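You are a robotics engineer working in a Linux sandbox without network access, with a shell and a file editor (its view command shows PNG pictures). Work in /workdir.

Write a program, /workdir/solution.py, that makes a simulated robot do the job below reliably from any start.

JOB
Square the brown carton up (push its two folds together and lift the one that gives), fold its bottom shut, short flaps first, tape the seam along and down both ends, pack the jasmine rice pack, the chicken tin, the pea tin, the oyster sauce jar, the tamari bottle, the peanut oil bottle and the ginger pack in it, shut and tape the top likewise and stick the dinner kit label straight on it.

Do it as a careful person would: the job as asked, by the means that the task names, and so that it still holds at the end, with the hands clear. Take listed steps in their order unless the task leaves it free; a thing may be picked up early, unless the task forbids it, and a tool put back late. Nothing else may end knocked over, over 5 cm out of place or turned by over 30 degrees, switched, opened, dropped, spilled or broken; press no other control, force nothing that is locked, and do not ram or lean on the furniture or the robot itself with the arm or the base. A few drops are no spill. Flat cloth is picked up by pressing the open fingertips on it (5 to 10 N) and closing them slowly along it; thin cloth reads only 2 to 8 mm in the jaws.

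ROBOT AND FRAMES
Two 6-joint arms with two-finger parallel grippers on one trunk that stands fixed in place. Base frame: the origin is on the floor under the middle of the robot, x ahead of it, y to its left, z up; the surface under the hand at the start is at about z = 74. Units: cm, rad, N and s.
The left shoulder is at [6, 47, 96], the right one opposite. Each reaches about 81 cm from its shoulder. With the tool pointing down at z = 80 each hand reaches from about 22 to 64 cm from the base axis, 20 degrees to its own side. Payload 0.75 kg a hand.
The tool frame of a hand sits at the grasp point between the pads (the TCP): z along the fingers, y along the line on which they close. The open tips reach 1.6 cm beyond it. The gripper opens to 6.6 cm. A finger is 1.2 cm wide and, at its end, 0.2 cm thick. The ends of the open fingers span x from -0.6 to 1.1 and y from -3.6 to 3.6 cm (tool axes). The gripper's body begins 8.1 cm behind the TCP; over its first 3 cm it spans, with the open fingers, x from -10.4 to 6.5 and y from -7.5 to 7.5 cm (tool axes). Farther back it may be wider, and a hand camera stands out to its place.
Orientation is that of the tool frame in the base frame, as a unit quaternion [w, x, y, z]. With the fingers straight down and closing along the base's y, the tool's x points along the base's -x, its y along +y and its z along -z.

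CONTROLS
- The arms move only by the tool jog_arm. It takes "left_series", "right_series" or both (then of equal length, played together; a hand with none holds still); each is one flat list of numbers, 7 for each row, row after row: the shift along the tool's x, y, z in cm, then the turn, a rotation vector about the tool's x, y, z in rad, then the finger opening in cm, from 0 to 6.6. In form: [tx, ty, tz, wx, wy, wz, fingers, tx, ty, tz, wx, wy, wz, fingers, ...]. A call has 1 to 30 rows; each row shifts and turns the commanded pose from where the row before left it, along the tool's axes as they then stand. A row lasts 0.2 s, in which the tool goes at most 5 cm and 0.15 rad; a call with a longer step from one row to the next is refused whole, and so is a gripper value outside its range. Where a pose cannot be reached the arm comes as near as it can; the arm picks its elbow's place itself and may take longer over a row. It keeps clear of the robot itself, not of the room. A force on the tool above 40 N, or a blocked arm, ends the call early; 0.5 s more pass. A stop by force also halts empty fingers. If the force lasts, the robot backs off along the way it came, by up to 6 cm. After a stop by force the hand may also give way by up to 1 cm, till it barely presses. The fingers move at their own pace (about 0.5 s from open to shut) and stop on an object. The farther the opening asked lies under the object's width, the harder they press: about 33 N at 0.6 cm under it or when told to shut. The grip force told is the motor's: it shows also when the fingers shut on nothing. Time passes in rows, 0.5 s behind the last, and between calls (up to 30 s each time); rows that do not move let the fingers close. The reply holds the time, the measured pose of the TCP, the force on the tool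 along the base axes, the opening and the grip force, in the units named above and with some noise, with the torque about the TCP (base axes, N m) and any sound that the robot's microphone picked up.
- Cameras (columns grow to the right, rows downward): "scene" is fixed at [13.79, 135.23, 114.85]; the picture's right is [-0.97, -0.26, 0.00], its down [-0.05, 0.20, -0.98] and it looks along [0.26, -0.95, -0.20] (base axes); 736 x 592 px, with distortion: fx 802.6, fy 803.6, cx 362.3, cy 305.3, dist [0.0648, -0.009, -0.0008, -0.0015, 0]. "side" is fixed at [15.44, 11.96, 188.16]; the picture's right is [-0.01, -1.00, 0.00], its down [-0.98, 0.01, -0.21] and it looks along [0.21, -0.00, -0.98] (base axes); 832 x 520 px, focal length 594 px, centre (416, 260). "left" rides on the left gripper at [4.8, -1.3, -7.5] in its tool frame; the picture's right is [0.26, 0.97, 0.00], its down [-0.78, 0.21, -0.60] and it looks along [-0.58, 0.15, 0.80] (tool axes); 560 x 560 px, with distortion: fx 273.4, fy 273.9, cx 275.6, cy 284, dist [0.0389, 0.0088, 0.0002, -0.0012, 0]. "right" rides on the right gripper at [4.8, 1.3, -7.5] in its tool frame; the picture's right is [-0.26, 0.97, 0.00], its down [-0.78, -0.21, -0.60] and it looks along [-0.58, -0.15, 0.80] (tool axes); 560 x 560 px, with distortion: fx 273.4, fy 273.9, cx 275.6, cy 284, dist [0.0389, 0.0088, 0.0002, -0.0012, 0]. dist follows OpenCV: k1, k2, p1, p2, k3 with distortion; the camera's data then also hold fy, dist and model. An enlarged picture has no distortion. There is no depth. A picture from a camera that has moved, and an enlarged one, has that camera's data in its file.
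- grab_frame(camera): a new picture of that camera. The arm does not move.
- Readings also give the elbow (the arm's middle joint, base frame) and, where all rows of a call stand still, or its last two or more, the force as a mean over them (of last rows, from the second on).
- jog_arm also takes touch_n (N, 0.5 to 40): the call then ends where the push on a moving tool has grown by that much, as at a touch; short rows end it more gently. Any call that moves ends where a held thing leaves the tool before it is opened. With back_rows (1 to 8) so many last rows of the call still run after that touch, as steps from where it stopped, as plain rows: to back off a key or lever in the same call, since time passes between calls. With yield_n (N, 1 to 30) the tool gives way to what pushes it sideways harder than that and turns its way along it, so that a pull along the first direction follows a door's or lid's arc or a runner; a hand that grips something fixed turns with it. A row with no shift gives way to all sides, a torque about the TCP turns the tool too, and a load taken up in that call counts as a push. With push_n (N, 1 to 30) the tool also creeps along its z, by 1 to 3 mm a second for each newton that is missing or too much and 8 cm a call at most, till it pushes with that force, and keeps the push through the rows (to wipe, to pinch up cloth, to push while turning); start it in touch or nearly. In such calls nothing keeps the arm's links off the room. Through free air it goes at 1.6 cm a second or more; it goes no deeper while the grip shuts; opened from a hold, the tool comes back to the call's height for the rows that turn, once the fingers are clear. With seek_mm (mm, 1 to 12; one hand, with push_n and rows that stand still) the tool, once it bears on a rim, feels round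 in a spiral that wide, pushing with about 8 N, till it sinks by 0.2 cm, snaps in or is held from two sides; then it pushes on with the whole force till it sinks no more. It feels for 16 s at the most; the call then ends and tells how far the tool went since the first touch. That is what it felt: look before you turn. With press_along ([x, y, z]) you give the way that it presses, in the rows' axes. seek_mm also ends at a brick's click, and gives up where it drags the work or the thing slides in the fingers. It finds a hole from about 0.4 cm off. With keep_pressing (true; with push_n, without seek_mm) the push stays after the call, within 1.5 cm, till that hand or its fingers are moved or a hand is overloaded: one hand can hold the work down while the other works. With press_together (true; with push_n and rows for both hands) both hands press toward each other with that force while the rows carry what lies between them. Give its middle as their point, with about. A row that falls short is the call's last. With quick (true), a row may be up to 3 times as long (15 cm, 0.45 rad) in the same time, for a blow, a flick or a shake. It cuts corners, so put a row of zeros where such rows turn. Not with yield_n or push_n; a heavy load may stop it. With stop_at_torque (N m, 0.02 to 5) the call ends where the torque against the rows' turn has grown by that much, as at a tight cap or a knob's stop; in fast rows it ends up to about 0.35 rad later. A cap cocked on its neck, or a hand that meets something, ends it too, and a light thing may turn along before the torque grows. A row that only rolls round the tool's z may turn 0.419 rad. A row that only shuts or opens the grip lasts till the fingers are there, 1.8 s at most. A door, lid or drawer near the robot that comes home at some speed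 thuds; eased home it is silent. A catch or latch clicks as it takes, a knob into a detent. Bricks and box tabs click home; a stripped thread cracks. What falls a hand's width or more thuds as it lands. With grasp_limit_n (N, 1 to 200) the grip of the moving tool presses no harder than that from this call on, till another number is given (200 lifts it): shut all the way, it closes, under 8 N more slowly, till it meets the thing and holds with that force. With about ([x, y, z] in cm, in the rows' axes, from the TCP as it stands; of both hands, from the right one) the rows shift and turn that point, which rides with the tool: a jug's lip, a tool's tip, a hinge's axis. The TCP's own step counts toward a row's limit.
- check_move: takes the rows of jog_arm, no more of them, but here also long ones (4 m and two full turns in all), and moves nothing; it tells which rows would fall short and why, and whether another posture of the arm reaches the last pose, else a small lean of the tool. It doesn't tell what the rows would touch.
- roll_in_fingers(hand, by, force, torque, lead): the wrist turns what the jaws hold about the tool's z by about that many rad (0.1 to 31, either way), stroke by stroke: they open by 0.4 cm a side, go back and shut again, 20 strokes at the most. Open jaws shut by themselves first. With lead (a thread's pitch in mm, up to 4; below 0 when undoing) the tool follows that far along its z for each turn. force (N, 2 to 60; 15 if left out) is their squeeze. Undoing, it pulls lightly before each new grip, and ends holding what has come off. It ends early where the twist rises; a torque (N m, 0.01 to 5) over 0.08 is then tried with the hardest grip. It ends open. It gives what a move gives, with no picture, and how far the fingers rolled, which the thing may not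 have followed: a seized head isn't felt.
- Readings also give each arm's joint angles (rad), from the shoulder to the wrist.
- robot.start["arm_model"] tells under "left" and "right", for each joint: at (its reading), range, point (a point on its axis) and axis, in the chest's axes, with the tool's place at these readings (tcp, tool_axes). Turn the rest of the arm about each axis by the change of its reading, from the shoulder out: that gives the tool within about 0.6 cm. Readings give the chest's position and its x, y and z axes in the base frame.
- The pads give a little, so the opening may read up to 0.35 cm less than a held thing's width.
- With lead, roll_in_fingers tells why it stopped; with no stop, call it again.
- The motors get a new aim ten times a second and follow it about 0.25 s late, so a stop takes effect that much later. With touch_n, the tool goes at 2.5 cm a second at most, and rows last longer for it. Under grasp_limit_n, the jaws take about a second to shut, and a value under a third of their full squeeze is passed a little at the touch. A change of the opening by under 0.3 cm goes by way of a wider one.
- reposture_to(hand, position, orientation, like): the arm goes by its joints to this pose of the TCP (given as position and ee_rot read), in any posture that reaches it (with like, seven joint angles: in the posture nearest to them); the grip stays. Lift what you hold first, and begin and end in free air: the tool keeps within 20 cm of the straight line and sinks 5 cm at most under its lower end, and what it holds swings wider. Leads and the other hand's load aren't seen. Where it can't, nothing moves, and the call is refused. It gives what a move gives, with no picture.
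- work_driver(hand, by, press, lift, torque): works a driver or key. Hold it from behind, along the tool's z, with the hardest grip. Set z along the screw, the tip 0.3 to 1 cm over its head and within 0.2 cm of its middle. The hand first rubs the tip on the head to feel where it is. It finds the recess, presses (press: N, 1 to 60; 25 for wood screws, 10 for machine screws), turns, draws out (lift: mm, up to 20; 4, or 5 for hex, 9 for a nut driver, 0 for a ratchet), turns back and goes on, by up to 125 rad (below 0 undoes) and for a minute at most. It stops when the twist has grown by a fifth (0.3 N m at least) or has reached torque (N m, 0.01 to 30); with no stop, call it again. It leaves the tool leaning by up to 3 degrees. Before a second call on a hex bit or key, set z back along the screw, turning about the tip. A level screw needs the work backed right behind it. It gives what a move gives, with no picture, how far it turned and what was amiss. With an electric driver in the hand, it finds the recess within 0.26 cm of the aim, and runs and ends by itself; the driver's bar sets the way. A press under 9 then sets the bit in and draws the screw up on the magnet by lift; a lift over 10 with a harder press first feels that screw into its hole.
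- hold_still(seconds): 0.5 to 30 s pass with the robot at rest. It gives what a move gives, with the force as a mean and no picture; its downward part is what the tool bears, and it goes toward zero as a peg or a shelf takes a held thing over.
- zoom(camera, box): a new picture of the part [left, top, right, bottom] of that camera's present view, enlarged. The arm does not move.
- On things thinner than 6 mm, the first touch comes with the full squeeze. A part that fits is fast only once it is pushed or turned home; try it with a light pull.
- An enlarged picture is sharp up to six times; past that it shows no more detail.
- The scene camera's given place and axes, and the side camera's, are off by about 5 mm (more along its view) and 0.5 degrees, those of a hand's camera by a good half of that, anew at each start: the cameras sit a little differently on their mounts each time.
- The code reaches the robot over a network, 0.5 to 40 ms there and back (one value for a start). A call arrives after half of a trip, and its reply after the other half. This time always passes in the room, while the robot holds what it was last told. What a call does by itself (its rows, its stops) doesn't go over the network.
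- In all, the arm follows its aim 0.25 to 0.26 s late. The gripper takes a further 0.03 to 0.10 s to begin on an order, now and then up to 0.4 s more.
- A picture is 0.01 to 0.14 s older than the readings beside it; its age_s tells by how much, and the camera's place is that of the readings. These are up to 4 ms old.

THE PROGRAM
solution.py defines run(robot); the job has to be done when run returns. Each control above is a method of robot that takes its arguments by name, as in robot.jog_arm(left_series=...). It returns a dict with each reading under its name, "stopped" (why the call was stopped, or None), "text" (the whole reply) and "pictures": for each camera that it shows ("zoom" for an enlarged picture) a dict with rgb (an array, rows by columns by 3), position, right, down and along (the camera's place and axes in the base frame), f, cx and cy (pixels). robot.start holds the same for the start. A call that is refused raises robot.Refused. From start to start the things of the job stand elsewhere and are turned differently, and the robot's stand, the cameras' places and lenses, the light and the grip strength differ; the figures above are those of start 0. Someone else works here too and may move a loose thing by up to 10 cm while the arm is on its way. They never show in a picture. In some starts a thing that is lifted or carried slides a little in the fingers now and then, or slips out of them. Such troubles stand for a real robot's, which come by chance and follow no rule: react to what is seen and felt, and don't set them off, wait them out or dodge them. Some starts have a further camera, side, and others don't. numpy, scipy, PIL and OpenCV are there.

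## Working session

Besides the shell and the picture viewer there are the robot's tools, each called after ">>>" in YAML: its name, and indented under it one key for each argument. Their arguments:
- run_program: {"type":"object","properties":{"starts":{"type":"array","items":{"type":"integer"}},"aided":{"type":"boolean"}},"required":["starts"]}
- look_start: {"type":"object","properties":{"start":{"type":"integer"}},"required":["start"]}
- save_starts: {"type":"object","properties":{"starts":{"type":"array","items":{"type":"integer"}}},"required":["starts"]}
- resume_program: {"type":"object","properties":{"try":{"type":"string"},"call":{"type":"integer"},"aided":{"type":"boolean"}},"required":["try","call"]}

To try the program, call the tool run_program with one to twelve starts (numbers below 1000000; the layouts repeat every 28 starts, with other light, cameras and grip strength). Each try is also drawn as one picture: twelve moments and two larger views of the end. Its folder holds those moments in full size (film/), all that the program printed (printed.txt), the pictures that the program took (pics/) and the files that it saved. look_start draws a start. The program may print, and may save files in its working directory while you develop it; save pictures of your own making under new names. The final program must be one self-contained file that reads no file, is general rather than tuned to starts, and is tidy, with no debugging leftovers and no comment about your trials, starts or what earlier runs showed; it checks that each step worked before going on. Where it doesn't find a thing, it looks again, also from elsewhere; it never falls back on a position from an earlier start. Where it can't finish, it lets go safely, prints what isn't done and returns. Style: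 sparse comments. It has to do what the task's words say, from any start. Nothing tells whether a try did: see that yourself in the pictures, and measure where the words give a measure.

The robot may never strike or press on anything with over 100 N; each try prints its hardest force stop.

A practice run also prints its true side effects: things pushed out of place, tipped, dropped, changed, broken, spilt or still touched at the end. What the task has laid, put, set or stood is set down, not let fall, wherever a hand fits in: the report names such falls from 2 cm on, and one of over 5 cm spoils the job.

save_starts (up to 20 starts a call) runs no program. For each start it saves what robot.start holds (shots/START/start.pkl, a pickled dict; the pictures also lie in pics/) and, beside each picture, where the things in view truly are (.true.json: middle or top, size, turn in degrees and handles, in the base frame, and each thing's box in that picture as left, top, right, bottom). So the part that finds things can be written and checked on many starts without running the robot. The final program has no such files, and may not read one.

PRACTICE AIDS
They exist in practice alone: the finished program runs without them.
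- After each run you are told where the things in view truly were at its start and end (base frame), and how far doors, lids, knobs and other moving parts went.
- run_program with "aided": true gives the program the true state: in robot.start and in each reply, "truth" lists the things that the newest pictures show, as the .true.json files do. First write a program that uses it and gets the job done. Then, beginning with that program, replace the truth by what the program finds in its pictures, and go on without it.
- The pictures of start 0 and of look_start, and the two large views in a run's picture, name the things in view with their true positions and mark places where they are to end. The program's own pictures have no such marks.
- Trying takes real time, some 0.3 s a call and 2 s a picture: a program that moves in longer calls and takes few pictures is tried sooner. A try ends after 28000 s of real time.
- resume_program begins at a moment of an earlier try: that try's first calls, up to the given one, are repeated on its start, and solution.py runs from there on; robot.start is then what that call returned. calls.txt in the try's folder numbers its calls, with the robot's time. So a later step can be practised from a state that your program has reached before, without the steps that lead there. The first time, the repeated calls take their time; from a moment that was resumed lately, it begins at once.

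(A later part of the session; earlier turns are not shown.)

```bash
cd /workdir; cat src/h_tape.py
```

```text
# ---- Tape and label ----

GUN_GRASP = pose((-3.3, -1.7, 2.7), aim(-Z, X))
ROLLER = shift(14.1, -5, 2.9)
PRESSES = ((5.5, 0), (7, -0.7), (8, 0.7))


def approach(cell, arm, thing, way):
    """Brings a hand to the head of a way that depends on a thing's frame, and sees that the thing is still there."""
    for _ in range(4):
        arm.grip = OPEN
        arm.reach(*way(thing.frame))
        if cell.sight(thing, arm) < 2:
            arm.reach(*way(thing.frame))
            return way(thing.frame)
    raise Trouble(f'the {thing.name} does not stay in its place')


def gun_way(frame):
    """The way down to the gun's handle, and up by way of the gun's edge, where its weight cannot twist it."""
    edge = frame @ shift(14.1, -6.25, 0.3)
    yaw = min(0, bearing(edge[:3, 3] - SHOULDER['right']) - bearing(frame[:3, 0]) - 25)
    way = [frame @ shift(x, -z / 6, z) @ GUN_GRASP @ turn(X, 11 + z / 2) for x, z in ((3, 20), (-1.2, 5), (-1.2, 0), (0, 0))]
    way += [edge @ shift(0, 0, 30 * max(0, t - 0.75)) @ turn(Z, yaw * t * t) @ turn(X, 90 * t) @ shift(0, 1.25, 0)
            @ turn(Z, -40 * t * t) @ shift(-14.1, 5, -0.3) @ GUN_GRASP for t in np.linspace(0.125, 1, 8)]
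    return way + [shift(0, 0, 17) @ way[-1]]


def gauge_gun(cell, slips=(0,)):
    """Measures where the roller is over the seam, as the left hand sees it."""
    def scene(v):
        return cell.carton.parts() + tape_shape(arm.at @ nudge(v[:6]) @ arm.hold)

    arm, picture = cell.right, cell.picture(cell.left)
    picture.hiding, place = [], picture.place
    fits = [fit([picture], scene, slid * np.eye(12)[0], (0.7, 0.7, 0.7, 3, 5, 4, 0.5, 0.5, 0.5, 2, 2, 2), (24, 12, 6, 3, 1.5),
                lambda _, v: place @ nudge(v[6:])) for slid in slips]
    values, support, _ = max(fits, key=lambda result: result[1])
    require(support > 0.4, 'the roller of the tape gun is not to be seen')
    arm.hold = nudge(values[:6]) @ arm.hold
    arm.point, arm.width = (arm.hold @ ROLLER)[:3, 3], arm.gap


def take_gun(cell):
    arm, gun = cell.right, cell.gun
    way = approach(cell, arm, gun, gun_way)
    cell.gun_rest = gun.frame if cell.gun_rest is None or apart(cell.gun_rest, gun.frame)[0] > 4 else cell.gun_rest
    arm.grip = 4.5
    arm.move(*way[1:3], speed=12)
    arm.correct()
    arm.grip = 3.2
    arm.move(way[3], speed=3)
    arm.clasp(2.2, gun.name)
    gun.frame = arm.goal @ inv(GUN_GRASP)
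    arm.carry(gun, 2)
    arm.move(*way[4:-1], speed=8)
    arm.weight = 3.2
    arm.move(way[-1])


def return_gun(cell):
    arm = cell.right
    way = gun_way(cell.gun_rest)[::-1]
    arm.reach(*way)
    arm.move(way[1])
    arm.weight = 2
    arm.move(*way[2:-4], speed=8)
    arm.carry()
    cell.gun.frame = cell.gun_rest
    arm.grip = 4.5
    arm.move(way[-3], speed=2)
    arm.move(*way[-2:])


def run_gun(cell, mending):
    """Rolls the tape up the far wall, along the seam and down the near wall, while the left hand steadies the carton."""
    def roller(x, z, angle, aside=0):
        return top @ pose((x, aside - 0.4, z), np.column_stack([-Z, X, -Y])) @ turn(Z, angle) @ inv(right.hold @ ROLLER)

    def free(angle):
        T = roller(14, -3.5, angle)
        leaflet = Part(shift(cell.front + 44, cell.edge, TABLE) @ turn(Y, 28), (0, -72, 0), (20, 0, 40))
        parts = hand_parts(T, right.gap) + gun_shape(T @ right.hold)
        return stretch('right', T) < 57 and clearance(parts, cell.feeder.parts() + FURNITURE + [leaflet]) > 1

    def near(x, z, aside=0):
        return x, z, next((a for a in range(72, 54, -2) if roller(x, z, a)[2, 3] > 93.5), 54), aside

    def swing(*steps, speed=8):
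        right.move(*[roller(*step) for step in steps], speed=speed)
        right.correct()

    def roll(push, *steps):
        """Rolls under a push, with the hand turned on as far as the gun pries it open; returns how often the tape was heard."""
        push, shares = top[:3, :3] @ push, [] if right.push.any() else [0.4, 0.75]
        for share, step in [(share, steps[0]) for share in shares] + [(1, step) for step in steps]:
            T, pried = roller(*step), np.interp(right.gap - right.width, (0.02, 0.06, 0.2, 0.6), (0, 4, 8.5, 20))
            right.move(T @ turn(Z, pried * np.sign(right.moment(T, push) @ T[:3, 2])), speed=4, push=share * push)
            right.correct(0.6)
        return cell.heard.split('snap')[-1].count('rip')

    left, right = cell.arms
    cell.measure(right, 3, 1)
    top = cell.carton.top
    take_gun(cell)
    swing((9, 4, 0), speed=15)
    gauge_gun(cell, (-3, -1.5, 0, 1.5, 3))
    far = next(filter(free, range(-62, -32, 3)), -32)
    for force, aside in PRESSES:
        swing((9, 4, 0))
        gauge_gun(cell)
        swing((14.5, 3.5, far), (14.5, -2.8, far, aside))
        cell.heard = ''
        stuck = roll(-force * X, *[(12.4, z, far, aside) for z in (-3.2, -2.3, -1.4, -0.4)]) > 1
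        swing((14.5, 0, far), (14.5, 3.5, far), speed=5)
        if stuck:
            break
    swing((9.5, 4, 0))
    gauge_gun(cell)
    swing((10, 2.4, 4))
    cell.heard = ''
    require(roll(-7.5 * Z, *[(x, 1.3, 4) for x in (10, 7, 3, -1)]) > 1 or mending, 'the tape does not stick')
    left.move(shift(0, 0, 3) @ left.goal, shift(-1, 14, 6) @ left.goal)
    steady = top @ tip((4, 5.5, 0.4), lean(45, 0.5 * X - Y), Y - 0.5 * X)
    roll(-7.5 * Z, (-5, 1.3, 6))
    left.reach(shift(2, 5, 3) @ steady, steady)
    left.move(shift(0, 0, 3) @ steady, steady, speed=7)
    left.move(steady, push=-10 * Z)
    roll(-7.5 * Z, (-8, 1.3, 6), (-10, 1.3, 6))
    swing((-10.5, 3, 6), (-14.5, 2.5, 25), speed=5)
    for force, aside in PRESSES:
        swing(near(-14.5, -1.2, aside))
        cell.heard = ''
        if roll(force * X, *[near(-12.4, z, aside) for z in (-1.2, -2.3, -3.4, -4.5)]):
            break
    swing((-14, -4.5, 50), (-16, -4.5, 30), (-17, -4.5, 15), (-18, 5, 15), speed=6)
    return_gun(cell)
    left.move(shift(0, 0, 3) @ left.goal, shift(0, 10, 6) @ left.goal)
    left.park()


def tape_shares(cell):
    """How much of the seam and of each end shows tape, which is deeper in colour than the card or else glares."""
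    cell.measure(cell.right, 2, 1)
    top, shares = cell.carton.top, []
    strips = [[(x, 0, 0.3) for x in range(-10, 11)]] + [[(11.4 * s, 0, -z) for z in np.arange(0.8, 5, 0.5)] for s in (1, -1)]
    for strip, arm, facing in zip(strips, (cell.right, cell.right, cell.left), (Z, top[:3, 0], -top[:3, 0])):
        lines = apply(top, [np.array(strip) + y * Y for y in (-1.2, 1.2, -4.5, 4.5)])
        picture = cell.look(arm, np.vstack(lines), (24, 32), facing=facing)
        pixels = picture.project(lines)
        _, depth, light = np.moveaxis(picture.hsv(picture.pick(cv2.blur(picture.rgb, (3, 3)), pixels)), -1, 0)
        covered = (depth[:2].max(0) > depth[2:].mean(0) + 0.07) | (light[:2].max(0) > 1.12 * light[2:].max(0))
        seen = picture.pick(picture.clear, pixels).all(0)
        shares.append(covered[seen].sum() / max(1, seen.sum()))
    return shares


def tape(cell):
    for mending in range(3):
        if mending:
            cell.right.park()
            straddle_seam(cell)
        run_gun(cell, mending)
        seam, *ends = tape_shares(cell)
        if seam > 0.8 and min(ends) > 0.6:
            return
    require(seam > 0.6, 'the seam is not taped')
    print('Not done: the tape does not reach well down both ends.')


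PEELING = ((-9.7, 16.5), (-8, 11), (-7.5, 7.5), (-2.6, 7.4), (-2.6, 9.9), (-3.1, 9.4), (-3.4, 9), (-5, 12.5), (-11, 21.5), (-12, 26.5))
LAYING = ((-5, 15), (-2, 8.5), (-1.7, 6.5), (-3.2, 4), (-3.8, 1.5), (-3.9, 0.6), (-3.6, 1), (-8, 1), (-11, 5))


def label_way(frame, steps, tilt, skew, side):
    return [frame @ tip((x, 0, z), lean(tilt, X) + skew * Y, side * Y) for x, z in steps]


def peel_label(cell, middle):
    """Takes the label off its feeder by the free end; returns the way to lay it round a middle."""
    def freedom(grip):
        ways = label_way(feeder.frame, PEELING, 50, *grip), label_way(middle, LAYING, 55, *grip)
        bends = [q[4] for way in ways for T in way for q in postures(arm.side, T)[:1]]
        return min(0.17, *bends, *[arm.entry(way)[0] for way in ways])

    def on_feeder():
        return fit([cell.picture(arm)], lambda v: feeder_shape(feeder.frame @ spot(*v))[:2], [0] * 4, (1, 1, 0.7, 5), (12, 5, 2, 1.2))

    arm, feeder = cell.right, cell.feeder
    grip = max(itertools.product((0, 0.25), (-1, 1)), key=freedom)
    for _ in range(3):
        way = approach(cell, arm, feeder, lambda frame: label_way(frame, PEELING, 50, *grip))
        arm.move(way[1])
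        way = label_way(feeder.frame @ spot(*on_feeder()[0]), PEELING, 50, *grip)
        for T, gap in zip(way[2:], (4.4, 4.4, 4.4, 2, 0)):
            arm.grip = gap
            arm.move(T, speed=4)
            arm.correct(0.6)
        arm.move(*way[7:9], speed=5)
        if on_feeder()[1] < 0.5:
            arm.move(way[9])
            return label_way(middle, LAYING, 55, *grip)
    raise Trouble('the label does not come off its feeder')


def label(cell):
    def pressing(x, z):
        return middle @ tip((x, 0, z), lean(40, 0.3 * X - Y), -X)

    def press(x):
        left.move(pressing(x, 2), pressing(x, 0.5), speed=8)
        left.move(pressing(x, 0), speed=2, push=-6 * Z)

    left, right = cell.arms
    middle = cell.carton.top @ shift(0, -4, 0.1)
    left.park()
    way = peel_label(cell, middle)
    right.reach(*way)
    right.move(way[1])
    right.correct()
    right.move(*way[2:5], speed=4)
    left.grip = 0
    left.reach(shift(0, 4, 0) @ pressing(3, 7), pressing(3, 0))
    press(3)
    right.move(way[5], speed=3)
    right.grip = 1.2
    right.move(way[6], speed=2)
    right.move(*way[7:], speed=3)
    right.park()
    left.move(pressing(3, 2), speed=6)
    for x in (0, -2.5, -5, 5):
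        press(x)
        left.move(pressing(x, 2), speed=6)
    picture = cell.look(left, apply(middle, [(x, y, 0) for x in (-7, 7) for y in (-5, 5)]), (24, 30))
    frame, support = max((refine([picture], label_shape, middle @ shift(x, 0, 0), (24, 12, 5, 2)) for x in (-3, 0, 3)), key=lambda r: r[1])
    left.park()
    require(support > 0.3 and apart(frame, middle)[1] < 0.17, 'the label does not lie straight on the carton')
```

```bash
cd /workdir; cat src/g_carton.py src/i_run.py
```

```text
# ---- The carton ----

INVERTED, UPRIGHT = TABLE + 13.6, TABLE + 5.8
SPREAD = -69


def on_flap(carton, k, angle, point, along, camera):
    """The tool pose with the tips at a point of a flap; the directions are the carton's."""
    R = carton.frame[:3, :3]
    return tip(apply(carton.flap(k, angle), point), R @ along, R @ camera)


def on_bed(start, end, share, s, height=0):
    """A fingertip on the flat carton, a share of its way from one spot to another."""
    point = apply(blend(start, end, share), (np.clip(40 - (start + end)[0, 3] / 2, -4, 2), 14.5 * s - 7.5, 1 - 0.2 * s + height))
    outward = (point - SHOULDER[SIDES[s < 0]]) * (1, 1, 0)
    return tip(point, lean(np.clip(2 * norm(outward) - 102, 10, 40), outward), -outward)


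def on_fold(bed, s, angle, press=0.0, lift=0.0):
    """An edge of the closed tips pressing into the left or right fold of a lying carton that is open by an angle."""
    late = np.interp(angle, (50, 90), (0, 1))
    bed = bed @ shift(0, -4 * late, 0)
    if s > 0:
        return bed @ tip((0, 11 - press, 0.22 + 0.3 * late + lift), lean(34 + 10 * late, -Y), -X) @ shift(0, 0.2, 0)
    point = (0, press - 11 - 16 * cos(angle), 0.43 + 16 * sin(angle) + lift)
    return bed @ tip(point, lean(23 + late * np.interp(bed[1, 3], (6, 17), (-15, 7)), Y), Y) @ shift(-0.55, 0, 0)


def pinch(carton, k, off=0.0):
    return carton.flap(k, carton.upper[k]) @ tip((off, -2 if k == FAR else -2.8, 6.05), lean(45, Y), Y if k == FAR else -Y)


def sheared(cell, corner):
    """The inverted carton on the spot where its corners are bent."""
    far = spot(48, np.clip(0.4 * cell.bed[1, 3] - 5, -7, 0.5) + (90 - corner) / 9, INVERTED + 0.5, 0)
    return Carton(far @ inv(Carton(np.eye(4), corner).wall(FAR)), corner)


def clamp(frame, s, grip, slope, gap):
    """Open tips against a long wall, toward the upper flaps' side by a slope."""
    camera, twist = grip
    point = shift(0, s * (8.35 + gap + 0.55 * abs(sin(slope))), -3)
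    return frame @ point @ turn(Y, twist) @ tip(0, vec(0, -s * cos(slope), -sin(slope)), camera * Z)


def choose_sites(cell):
    def room(bed):
        return min(2, clearance(Carton.lying(*bed[:2, 3], 0).parts() + hand_parts(on_fold(bed, -1, 0, -2), 0), tools))

    tools = cell.gun.parts() + cell.feeder.parts()
    cell.bed = max((spot(46, y, TABLE, 0) for y in range(-8, 19)), key=room)
    x = np.clip(cell.front + 9, 39, 40)
    cell.bottom_site, cell.top_site = spot(x, -1, INVERTED, -36), spot(x, -1, UPRIGHT, -34)


def workroom(cell):
    """What the carton and the left hand will sweep until the bottom is shut."""
    beds = [blend(cell.carton.bed, cell.bed, t) for t in np.linspace(0, 1, 5)]
    frames = [blend(sheared(cell, 90).frame, cell.bottom_site, t) for t in (0.5, 1)]
    parts = [Part(bed, (-15, -28.5, 0), (15, 12.5, 9)) for bed in beds] + [Part(T, (-13, -10, -14), (13, 10, 0)) for T in frames]
    parts += [part for corner in range(40, 141, 20) for part in sheared(cell, corner).parts()]
    hands = [on_bed(cell.carton.bed, cell.bed, share, 1) for share in np.linspace(0, 1, 5)]
    hands += [on_fold(cell.bed, 1, angle, press) for angle, press in ((0, -1.7), (90, -1.2))]
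    return parts + [part for T in hands for part in hand_parts(T, 0)]


def packing_room(cell):
    hands = [clamp(cell.top_site @ turn(Y, 180), 1, (camera, 0), -42, gap) for camera in (-1, 1) for gap in (-1, 4)]
    parts = [Part(cell.top_site, (-x, -y, -6), (x, y, 6)) for x, y in ((20, 9), (12, 17))]
    return parts + [part for T in hands for part in hand_parts(T, 0)]


def make_room(cell, needed):
    """Clears what is needed now, and as far as it can leaves the groceries ready for packing."""
    def stow(thing):
        return clearance(thing.parts(), needed) < -0.5 and set_aside(cell, cell.left, thing, needed)

    needed, later = ([Part(part.frame, -part.half - 1, part.half + 1, None, part.curved) for part in parts]
                     for parts in (needed, packing_room(cell)))
    carton, waiting = Carton(cell.top_site, 90, [SPREAD] * 4, 90), cell.groceries
    for _ in range(12):
        left = [thing for thing in waiting if not make_handy(cell, thing, carton, needed + later)]
        if len(left) == len(waiting) and not any(stow(thing) or hand_over(cell, thing) for thing in left):
            break
        waiting = left
    require(all(clearance(thing.parts(), needed) > -1.5 for thing in waiting), 'there is no room for the carton')


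def slide_to_bed(cell):
    for count in range(4):
        cell.measure(cell.right, 0.5)
        ends = cell.carton.bed, cell.bed
        if np.dot(apart(*ends), (1, 20)) < 2 + 0.4 * count:
            return
        for arm in cell.arms:
            arm.grip = 0
            arm.reach(on_bed(*ends, 0, arm.sign, 3), on_bed(*ends, 1, arm.sign))
        cell.both(lambda s: [on_bed(*ends, 0, s)], 4, lambda s: -3 * Z)
        cell.both(lambda s: [on_bed(*ends, share, s) for share in np.linspace(0, 1, 6)], 7, lambda s: -4 * Z)
        cell.both(lambda s: [on_bed(*ends, 1, s, 5)], 10)
        cell.carton.become(Carton.lying(*cell.bed[:2, 3], 0))
        cell.left.park()
    raise Trouble('the flat carton does not slide')


def open_up(cell):
    """Pushes the two folds together and lifts the one that gives."""
    def squeeze(force, *angles):
        diagonal = unit((0, 22 + 16 * cos(angles[-1]), -16 * sin(angles[-1])))
        cell.both(lambda s: [on_fold(beds[s], s, max(a, ajar)) for a in angles], 4, lambda s: force * (diagonal if s < 0 else -Y))

    ajar = cell.carton.corner - 3 if cell.carton.corner > 7 else 0
    bed = cell.carton.bed @ shift(0, 1.2, 0)
    for arm in cell.arms:
        arm.grip = 0
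        arm.reach(on_fold(cell.carton.bed, arm.sign, ajar, -1.2, 4), on_fold(bed, arm.sign, ajar), on_fold(bed, arm.sign, 90))
    cell.both(lambda s: [on_fold(cell.carton.bed, s, ajar, -1.2)], 4, lambda s: -1.5 * Z)
    beds = {arm.sign: pose(arm.lag * (1, arm.sign > 0, 1)) @ bed for arm in cell.arms}
    cell.right.move(*[on_fold(beds[-1], -1, max(1.2, ajar), press) for press in (-2.2, 0)], speed=3)
    for force, *angles in ((8, 0.4), (20, 8), (20, 16), (8, 25, 35), (6, 50))[3 * (ajar > 8):]:
        squeeze(force, *angles)
    if (cell.left.lag - cell.right.lag) @ bed[:3, 1] < 2.3:
        squeeze(4, 65, 80, 90)
        cell.right.move(*[on_fold(bed, -1, 90, press, lift) for press, lift in ((-3, 0), (-11, 2), (-19, 6))])
        cell.carton.become(Carton.lying(*apply(bed, -4 * Y)[:2], bearing(bed[:3, 0]), 30))
    else:
        squeeze(8, 35, 20, 2)
        cell.right.move(on_fold(bed, -1, 2, -2), on_fold(bed, -1, 2, -2, 8), speed=6)
    cell.left.move(on_fold(beds[1], 1, 50, -0.5, 0.3), speed=4)
    cell.left.slide(0, 0, 12)
    cell.left.park()
    cell.measure(cell.right, 8)
    require(cell.carton.corner > 23, 'the carton did not open')


def take_flap(cell, arm, way, *later):
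    """Pinches a flap; a function gives the poses and openings on the way there, from the carton as last measured."""
    for _ in range(3):
        poses, gaps = zip(*way())
        arm.grip = gaps[0]
        arm.reach(*poses, *later)
        for T, gap in zip(poses[1:], gaps[1:]):
            arm.grip = gap
            arm.move(T, speed=6)
        arm.fingers(0)
        if 0.1 < arm.gap < 0.9:
            return
        arm.fingers(2.5)
        arm.move(*poses[::-1], speed=8)
        cell.measure(arm, 8)
    raise Trouble('the fingers miss the flap')


def stand_up(cell):
    """Takes the carton by a short bottom flap and stands it on its top flaps."""
    def way():
        T = pinch(carton, FAR)
        return [(shift(0, 0, 5) @ T @ shift(-2, 0, -6.3), 4.5), (T @ shift(-2, 0, -6.3), 4.5), (T, 4.5)]

    carton, arm, end = cell.carton, cell.right, sheared(cell, 46)
    take_flap(cell, arm, way, shift(0, 0, 14) @ pinch(carton, FAR))
    arm.carry(carton)
    arm.slide(0, 0, 14)
    arm.reach(shift(0, 0, 5) @ pinch(end, FAR), pinch(end, FAR), pinch(Carton(cell.bottom_site), FAR))
    arm.move(pinch(end, FAR), speed=6)
    arm.carry()
    carton.become(end)
    cell.measure(cell.left, 8)


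def square(cell):
    """Bends the corners past square, so that they stay square, and carries the carton to where it is closed."""
    def bring(*cartons, speed=12, lift=1.3):
        cell.both(lambda s: [shift(0, 0, lift) @ pinch(carton, 1 + s) for carton in cartons], speed)

    def way():
        return [(pinch(cell.carton, NEAR, off) @ shift(0, 0, -back), gap)
                for off, back, gap in ((0.5, 7, 3.4), (0.5, 1.2, 3.4), (0, 1.2, 1.4), (0, 0, 1.4))]

    arm, site, corner = cell.left, cell.bottom_site, 90
    take_flap(cell, arm, way, *[pinch(sheared(cell, a), NEAR) for a in (46, 90, 150)], pinch(Carton(site), NEAR))
    bring(*[sheared(cell, a) for a in np.linspace(cell.carton.corner, 152, 14)])
    cell.wait(2)
    bring(*[sheared(cell, a) for a in np.linspace(152, 90, 9)])
    bring(*[Carton(blend(sheared(cell, 90).frame, shift(0, 0, 0.5) @ site, t)) for t in np.linspace(0, 1, 6)], speed=8)
    for _ in range(4):
        cell.carton.become(Carton(site))
        bring(Carton(site, corner), speed=4, lift=0)
        arm.fingers(4.5)
        arm.back(7)
        cell.measure(arm, 5)
        if abs(cell.carton.corner - 90) < 3.6:
            return
        corner += 90 - cell.carton.corner
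        take_flap(cell, arm, way)
    raise Trouble('the carton does not stay square')


def fold_short_flap(cell, arm):
    """Bends a short flap far into the carton, so that it stays level."""
    def pushing(*steps):
        return [crease @ tip((-inward, 3, z), lean(tilt, Y), -Y) for inward, z, tilt in steps]

    crease = cell.carton.flap(1 + arm.sign, 0)
    way = pushing((-2, 10, 40), (-2, 6.5, 35), (1, 6.5, 35), (4, 4, 30), (4.5, 0, 25), (3.5, -3.3, 20), (1.85 + 0.35 * arm.sign, -4, 20))
    arm.grip = 0
    arm.reach(*way)
    arm.move(*way, speed=7)
    cell.wait(10)
    arm.move(*pushing((4, -2, 20), (5, 4, 30), (5, 10, 40)), speed=10)
    cell.carton.upper[1 + arm.sign] = 88


def straddle_seam(cell):
    way = [cell.carton.top @ tip((-6, y, z), lean(40, X), -X) for y, z in ((2.5, 9.5), (2, 6), (1, 3), (0, 0.3))]
    cell.left.grip = OPEN
    cell.left.reach(*way)
    cell.left.move(*way, speed=8)
    cell.left.move(way[-1], push=-9 * Z)


def hold_seam(cell):
    """The left hand leaves its long flap and comes down on both; then the right hand is free."""
    arm = cell.left
    arm.move(shift(0, 0, 3) @ arm.goal, shift(1, 5, 10) @ arm.goal)
    cell.carton.upper[:] = 90, 50, 90, 90
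    straddle_seam(cell)
    cell.carton.upper[:] = 90
    cell.right.move(shift(0, 0, 3) @ cell.right.goal, shift(-2, -10, 8) @ cell.right.goal)


def shut_bottom(cell):
    def folding(s, angle, off=0.5, x=-2.5):
        return on_flap(carton, 2 - s, angle, (off, -s * x, 6 - angle / 90), lean(46 - angle / 15, -s * Y), -Y)

    def steadying():
        T = on_flap(carton, LEFT, carton.upper[LEFT], (0, 5, 6.4), lean(20, X), X)
        return [(T @ shift(0, 0, -4), 4.5), (T, 4.5)]

    carton, left, right = cell.carton, cell.left, cell.right
    fold_short_flap(cell, left)
    for count in range(3):
        take_flap(cell, left, steadying)
        if not count:
            right.fingers(4)
            right.back(6)
        fold_short_flap(cell, right)
        left.fingers(4)
        left.back(4)
        left.park()
        cell.measure(right, 2, 10)
        if carton.upper[FAR] > 83:
            break
        right.park()
    require(min(carton.upper[::2]) > 75, 'a short flap stands up again')
    for arm in cell.arms:
        arm.grip = OPEN
        arm.reach(shift(0, 0, 1) @ folding(arm.sign, 0, 4), folding(arm.sign, 0), folding(arm.sign, 91))
    cell.both(lambda s: [folding(s, 0, 2.5)])
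    cell.both(lambda s: [folding(s, angle) for angle in range(0, 92, 13)], 6)
    right.move(folding(-1, 91, x=5), speed=6)
    hold_seam(cell)


def turn_over(cell):
    def way(s, grip, direction):
        begin = [shift(0, 0, z) @ clamp(start, s, grip, slope, gap) for z, slope, gap in ((6, 42, 4), (0, 42, 2), (0, 42, -1), (9, 35, -1))]
        end = [shift(0, 0, z) @ clamp(cell.top_site @ turn(Y, 180), s, grip, -slope, gap)
               for z, slope, gap in ((11, 35, -1), (3, 41, -0.8), (0.3, 42, -0.4), (0.3, 42, 2.5), (8, 42, 5))]
        return begin + [clamp(spot(41, -1, 97, -5) @ turn(Y, direction * a), s, grip, 0, -1) for a in range(0, 181, 20)] + end

    def best(arm, direction):
        ways = [way(arm.sign, (camera, twist), direction) for twist in (0, -8, 8) for camera in (1, -1)]
        return max(((min(0.15, arm.entry(w)[0]), w) for w in ways), key=lambda r: r[0])

    def follow(first, last, speed):
        cell.move({arm: plan[arm][1][first:last] for arm in cell.arms}, speed)

    start = cell.carton.frame
    plan = max(({arm: best(arm, direction) for arm in cell.arms} for direction in (1, -1)), key=lambda p: min(r[0] for r in p.values()))
    for arm in cell.arms:
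        arm.grip = OPEN
        arm.reach(*plan[arm][1])
    for leg in ((1, 2, 18), (2, 3, 4), (3, 4, 8), (4, 15, 18)):
        follow(*leg)
    with contextlib.suppress(Trouble):
        follow(15, 17, 6)
    follow(17, 18, 5)
    follow(18, 19, 18)
    cell.carton.become(Carton(cell.top_site, 180 - cell.carton.corner, lower=90))
    cell.right.park()
    cell.measure(cell.left)


def spread_flaps(cell):
    """Bends the top flaps outward, out of the hand's way."""
    def long(s, angle, off):
        return on_flap(carton, 2 - s, angle, (off, 0, 6), lean(20 + angle / 20, 0.6 * X - s * Y), -X)

    def short(s, angle, off):
        return on_flap(carton, 1 + s, angle, (off, 0, 6), lean(20, 0.3 * X - s * Y), -X)

    carton = cell.carton
    for arm in cell.arms:
        arm.grip = 0
        arm.reach(shift(0, 0, 5) @ long(arm.sign, 0, -2), long(arm.sign, -120, 0), short(arm.sign, -120, 0))
    for inside in (long, short):
        cell.both(lambda s: [inside(s, 0, -2)] + [inside(s, -a, -0.6) for a in range(0, 121, 15)], 8)
        cell.wait(8)
        cell.both(lambda s: [inside(s, -a, -1.5) for a in (90, 60, 30, 0)], 10)
    carton.upper[:] = SPREAD


def shut_top(cell):
    def short(s, angle, off, r, side=0):
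        toward = -s * Y + s * X * np.interp(angle, (0, 50, 75), (0.45, 0.3, 0))
        return on_flap(carton, 1 + s, angle, (off, side, r), lean(np.interp(angle, (-50, 25), (42, 32)), toward), toward)

    def wedge(x, z):
        return carton.top @ tip((x, 4, z), lean(35, -Y), -Y)

    def fold_long(arm):
        toward = arm.sign * (0.25 * X - Y)
        way = [on_flap(carton, 2 - arm.sign, angle, (off, 3, r), lean(tilt, toward), toward) for angle, off, r, tilt in (
            (-70, 2, 10, 55), (-70, 1.8, 7.5, 55), (-50, 1.3, 6.7, 55), (-25, 0.8, 6, 50), (0, 0.5, 6, 45), (25, 0.5, 6, 40),
            (50, 0.5, 6, 40), (75, 0.3, 5.5, 40), (90, -0.4, 5, 40))]
        arm.grip = 0
        arm.reach(shift(0, 0, 6) @ way[0], *way)
        arm.move(*way, speed=8)
        carton.upper[2 - arm.sign] = 90

    carton, left, right = cell.carton, cell.left, cell.right
    cell.measure(left, 1, 8)
    lift = ((-70, 1.8, 9.5), (-70, 1.6, 7.8), (-50, 1.5, 7.3), (-25, 1.1, 6.7), (0, 0.7, 6.3), (25, 0.6, 6), (50, 0.5, 6), (75, 0.3, 6), (92, 0.2, 6))
    for arm in cell.arms:
        arm.grip = 0
        arm.reach(shift(0, 0, 2) @ short(arm.sign, *lift[0]), *[short(arm.sign, *step) for step in lift])
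    cell.both(lambda s: [short(s, *step) for step in lift], 8)
    # The open left hand then keeps both short flaps down, a finger on each.
    left.move(wedge(-8, 8))
    left.fingers(OPEN)
    cell.move({left: [wedge(*xz) for xz in ((-7.5, 6.5), (-4, 5.5), (-1.5, 2.5), (-0.8, 1.2), (0, 0.3), (0, -1.6))],
               right: [short(-1, 100, 0.2, 5.5, -4)]}, 6)
    right.move(short(-1, 90, 6, 6, -6), short(-1, 90, 9, 6, -16))
    carton.upper[::2] = 95
    fold_long(right)
    left.move(wedge(0, 7))
    fold_long(left)
    hold_seam(cell)
# ---- The job ----

def steps(cell):
    yield 'find everything', survey
    yield 'make room', lambda cell: make_room(cell, workroom(cell))
    yield 'lay the carton ready', slide_to_bed
    yield 'open the carton', open_up
    yield 'stand it up', stand_up
    yield 'square it', square
    yield 'fold the bottom', shut_bottom
    yield 'tape the bottom', tape
    yield 'make room for packing', lambda cell: make_room(cell, packing_room(cell))
    yield 'turn the carton over', turn_over
    yield 'spread the top flaps', spread_flaps
    for thing in cell.groceries:
        yield f'pack the {thing.name}', lambda cell, thing=thing: pack(cell, thing)
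    yield 'fold the top', shut_top
    yield 'tape the top', tape
    yield 'stick the label on', label


def let_go(cell):
    """Puts back what the hands hold and takes them clear."""
    for arm in cell.arms[::-1]:
        if arm.held is cell.gun:
            arm.slide(0, 0, 8, speed=8)
            return_gun(cell)
        elif arm.held in cell.groceries:
            arm.move(arm.within_reach(shift(0, 0, max(0, 97 - arm.goal[2, 3])) @ arm.goal), speed=10)
            place(arm, arm.source, 5)
        elif clearance(arm.parts(arm.q), cell.loose()) < 2:
            arm.carry()
            arm.fingers(arm.gap + 1)
            arm.move(arm.within_reach(shift(0, 0, 4) @ arm.goal @ shift(0, 0, -5)), speed=8)
        arm.park()


def gather(cell):
    """Finds what has slipped out of the fingers and stands up what has fallen over."""
    for thing in cell.things:
        if thing.lost:
            cell.unseen = [UNSEEN]
            cell.find(thing, cell.arms)
            cell.unseen = []
    for thing in cell.groceries:
        stand_again(cell, thing)


def attempt(cell, step):
    for remaining in range(4, -1, -1):
        try:
            gather(cell)
            return step(cell)
        except (Trouble, cell.robot.Refused) as trouble:
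            print(trouble)
            if not remaining or step in (stand_up, square, shut_bottom, tape, turn_over, spread_flaps, shut_top, label):
                raise
            let_go(cell)


def run(robot):
    cell = Cell(robot)
    pending = list(steps(cell))
    try:
        while pending:
            attempt(cell, pending[0][1])
            pending.pop(0)
    except (Trouble, robot.Refused) as trouble:
        print(f'Stopped because {trouble}. Not done:', ', '.join(name for name, _ in pending))
        with contextlib.suppress(Trouble, robot.Refused):
            let_go(cell)
```

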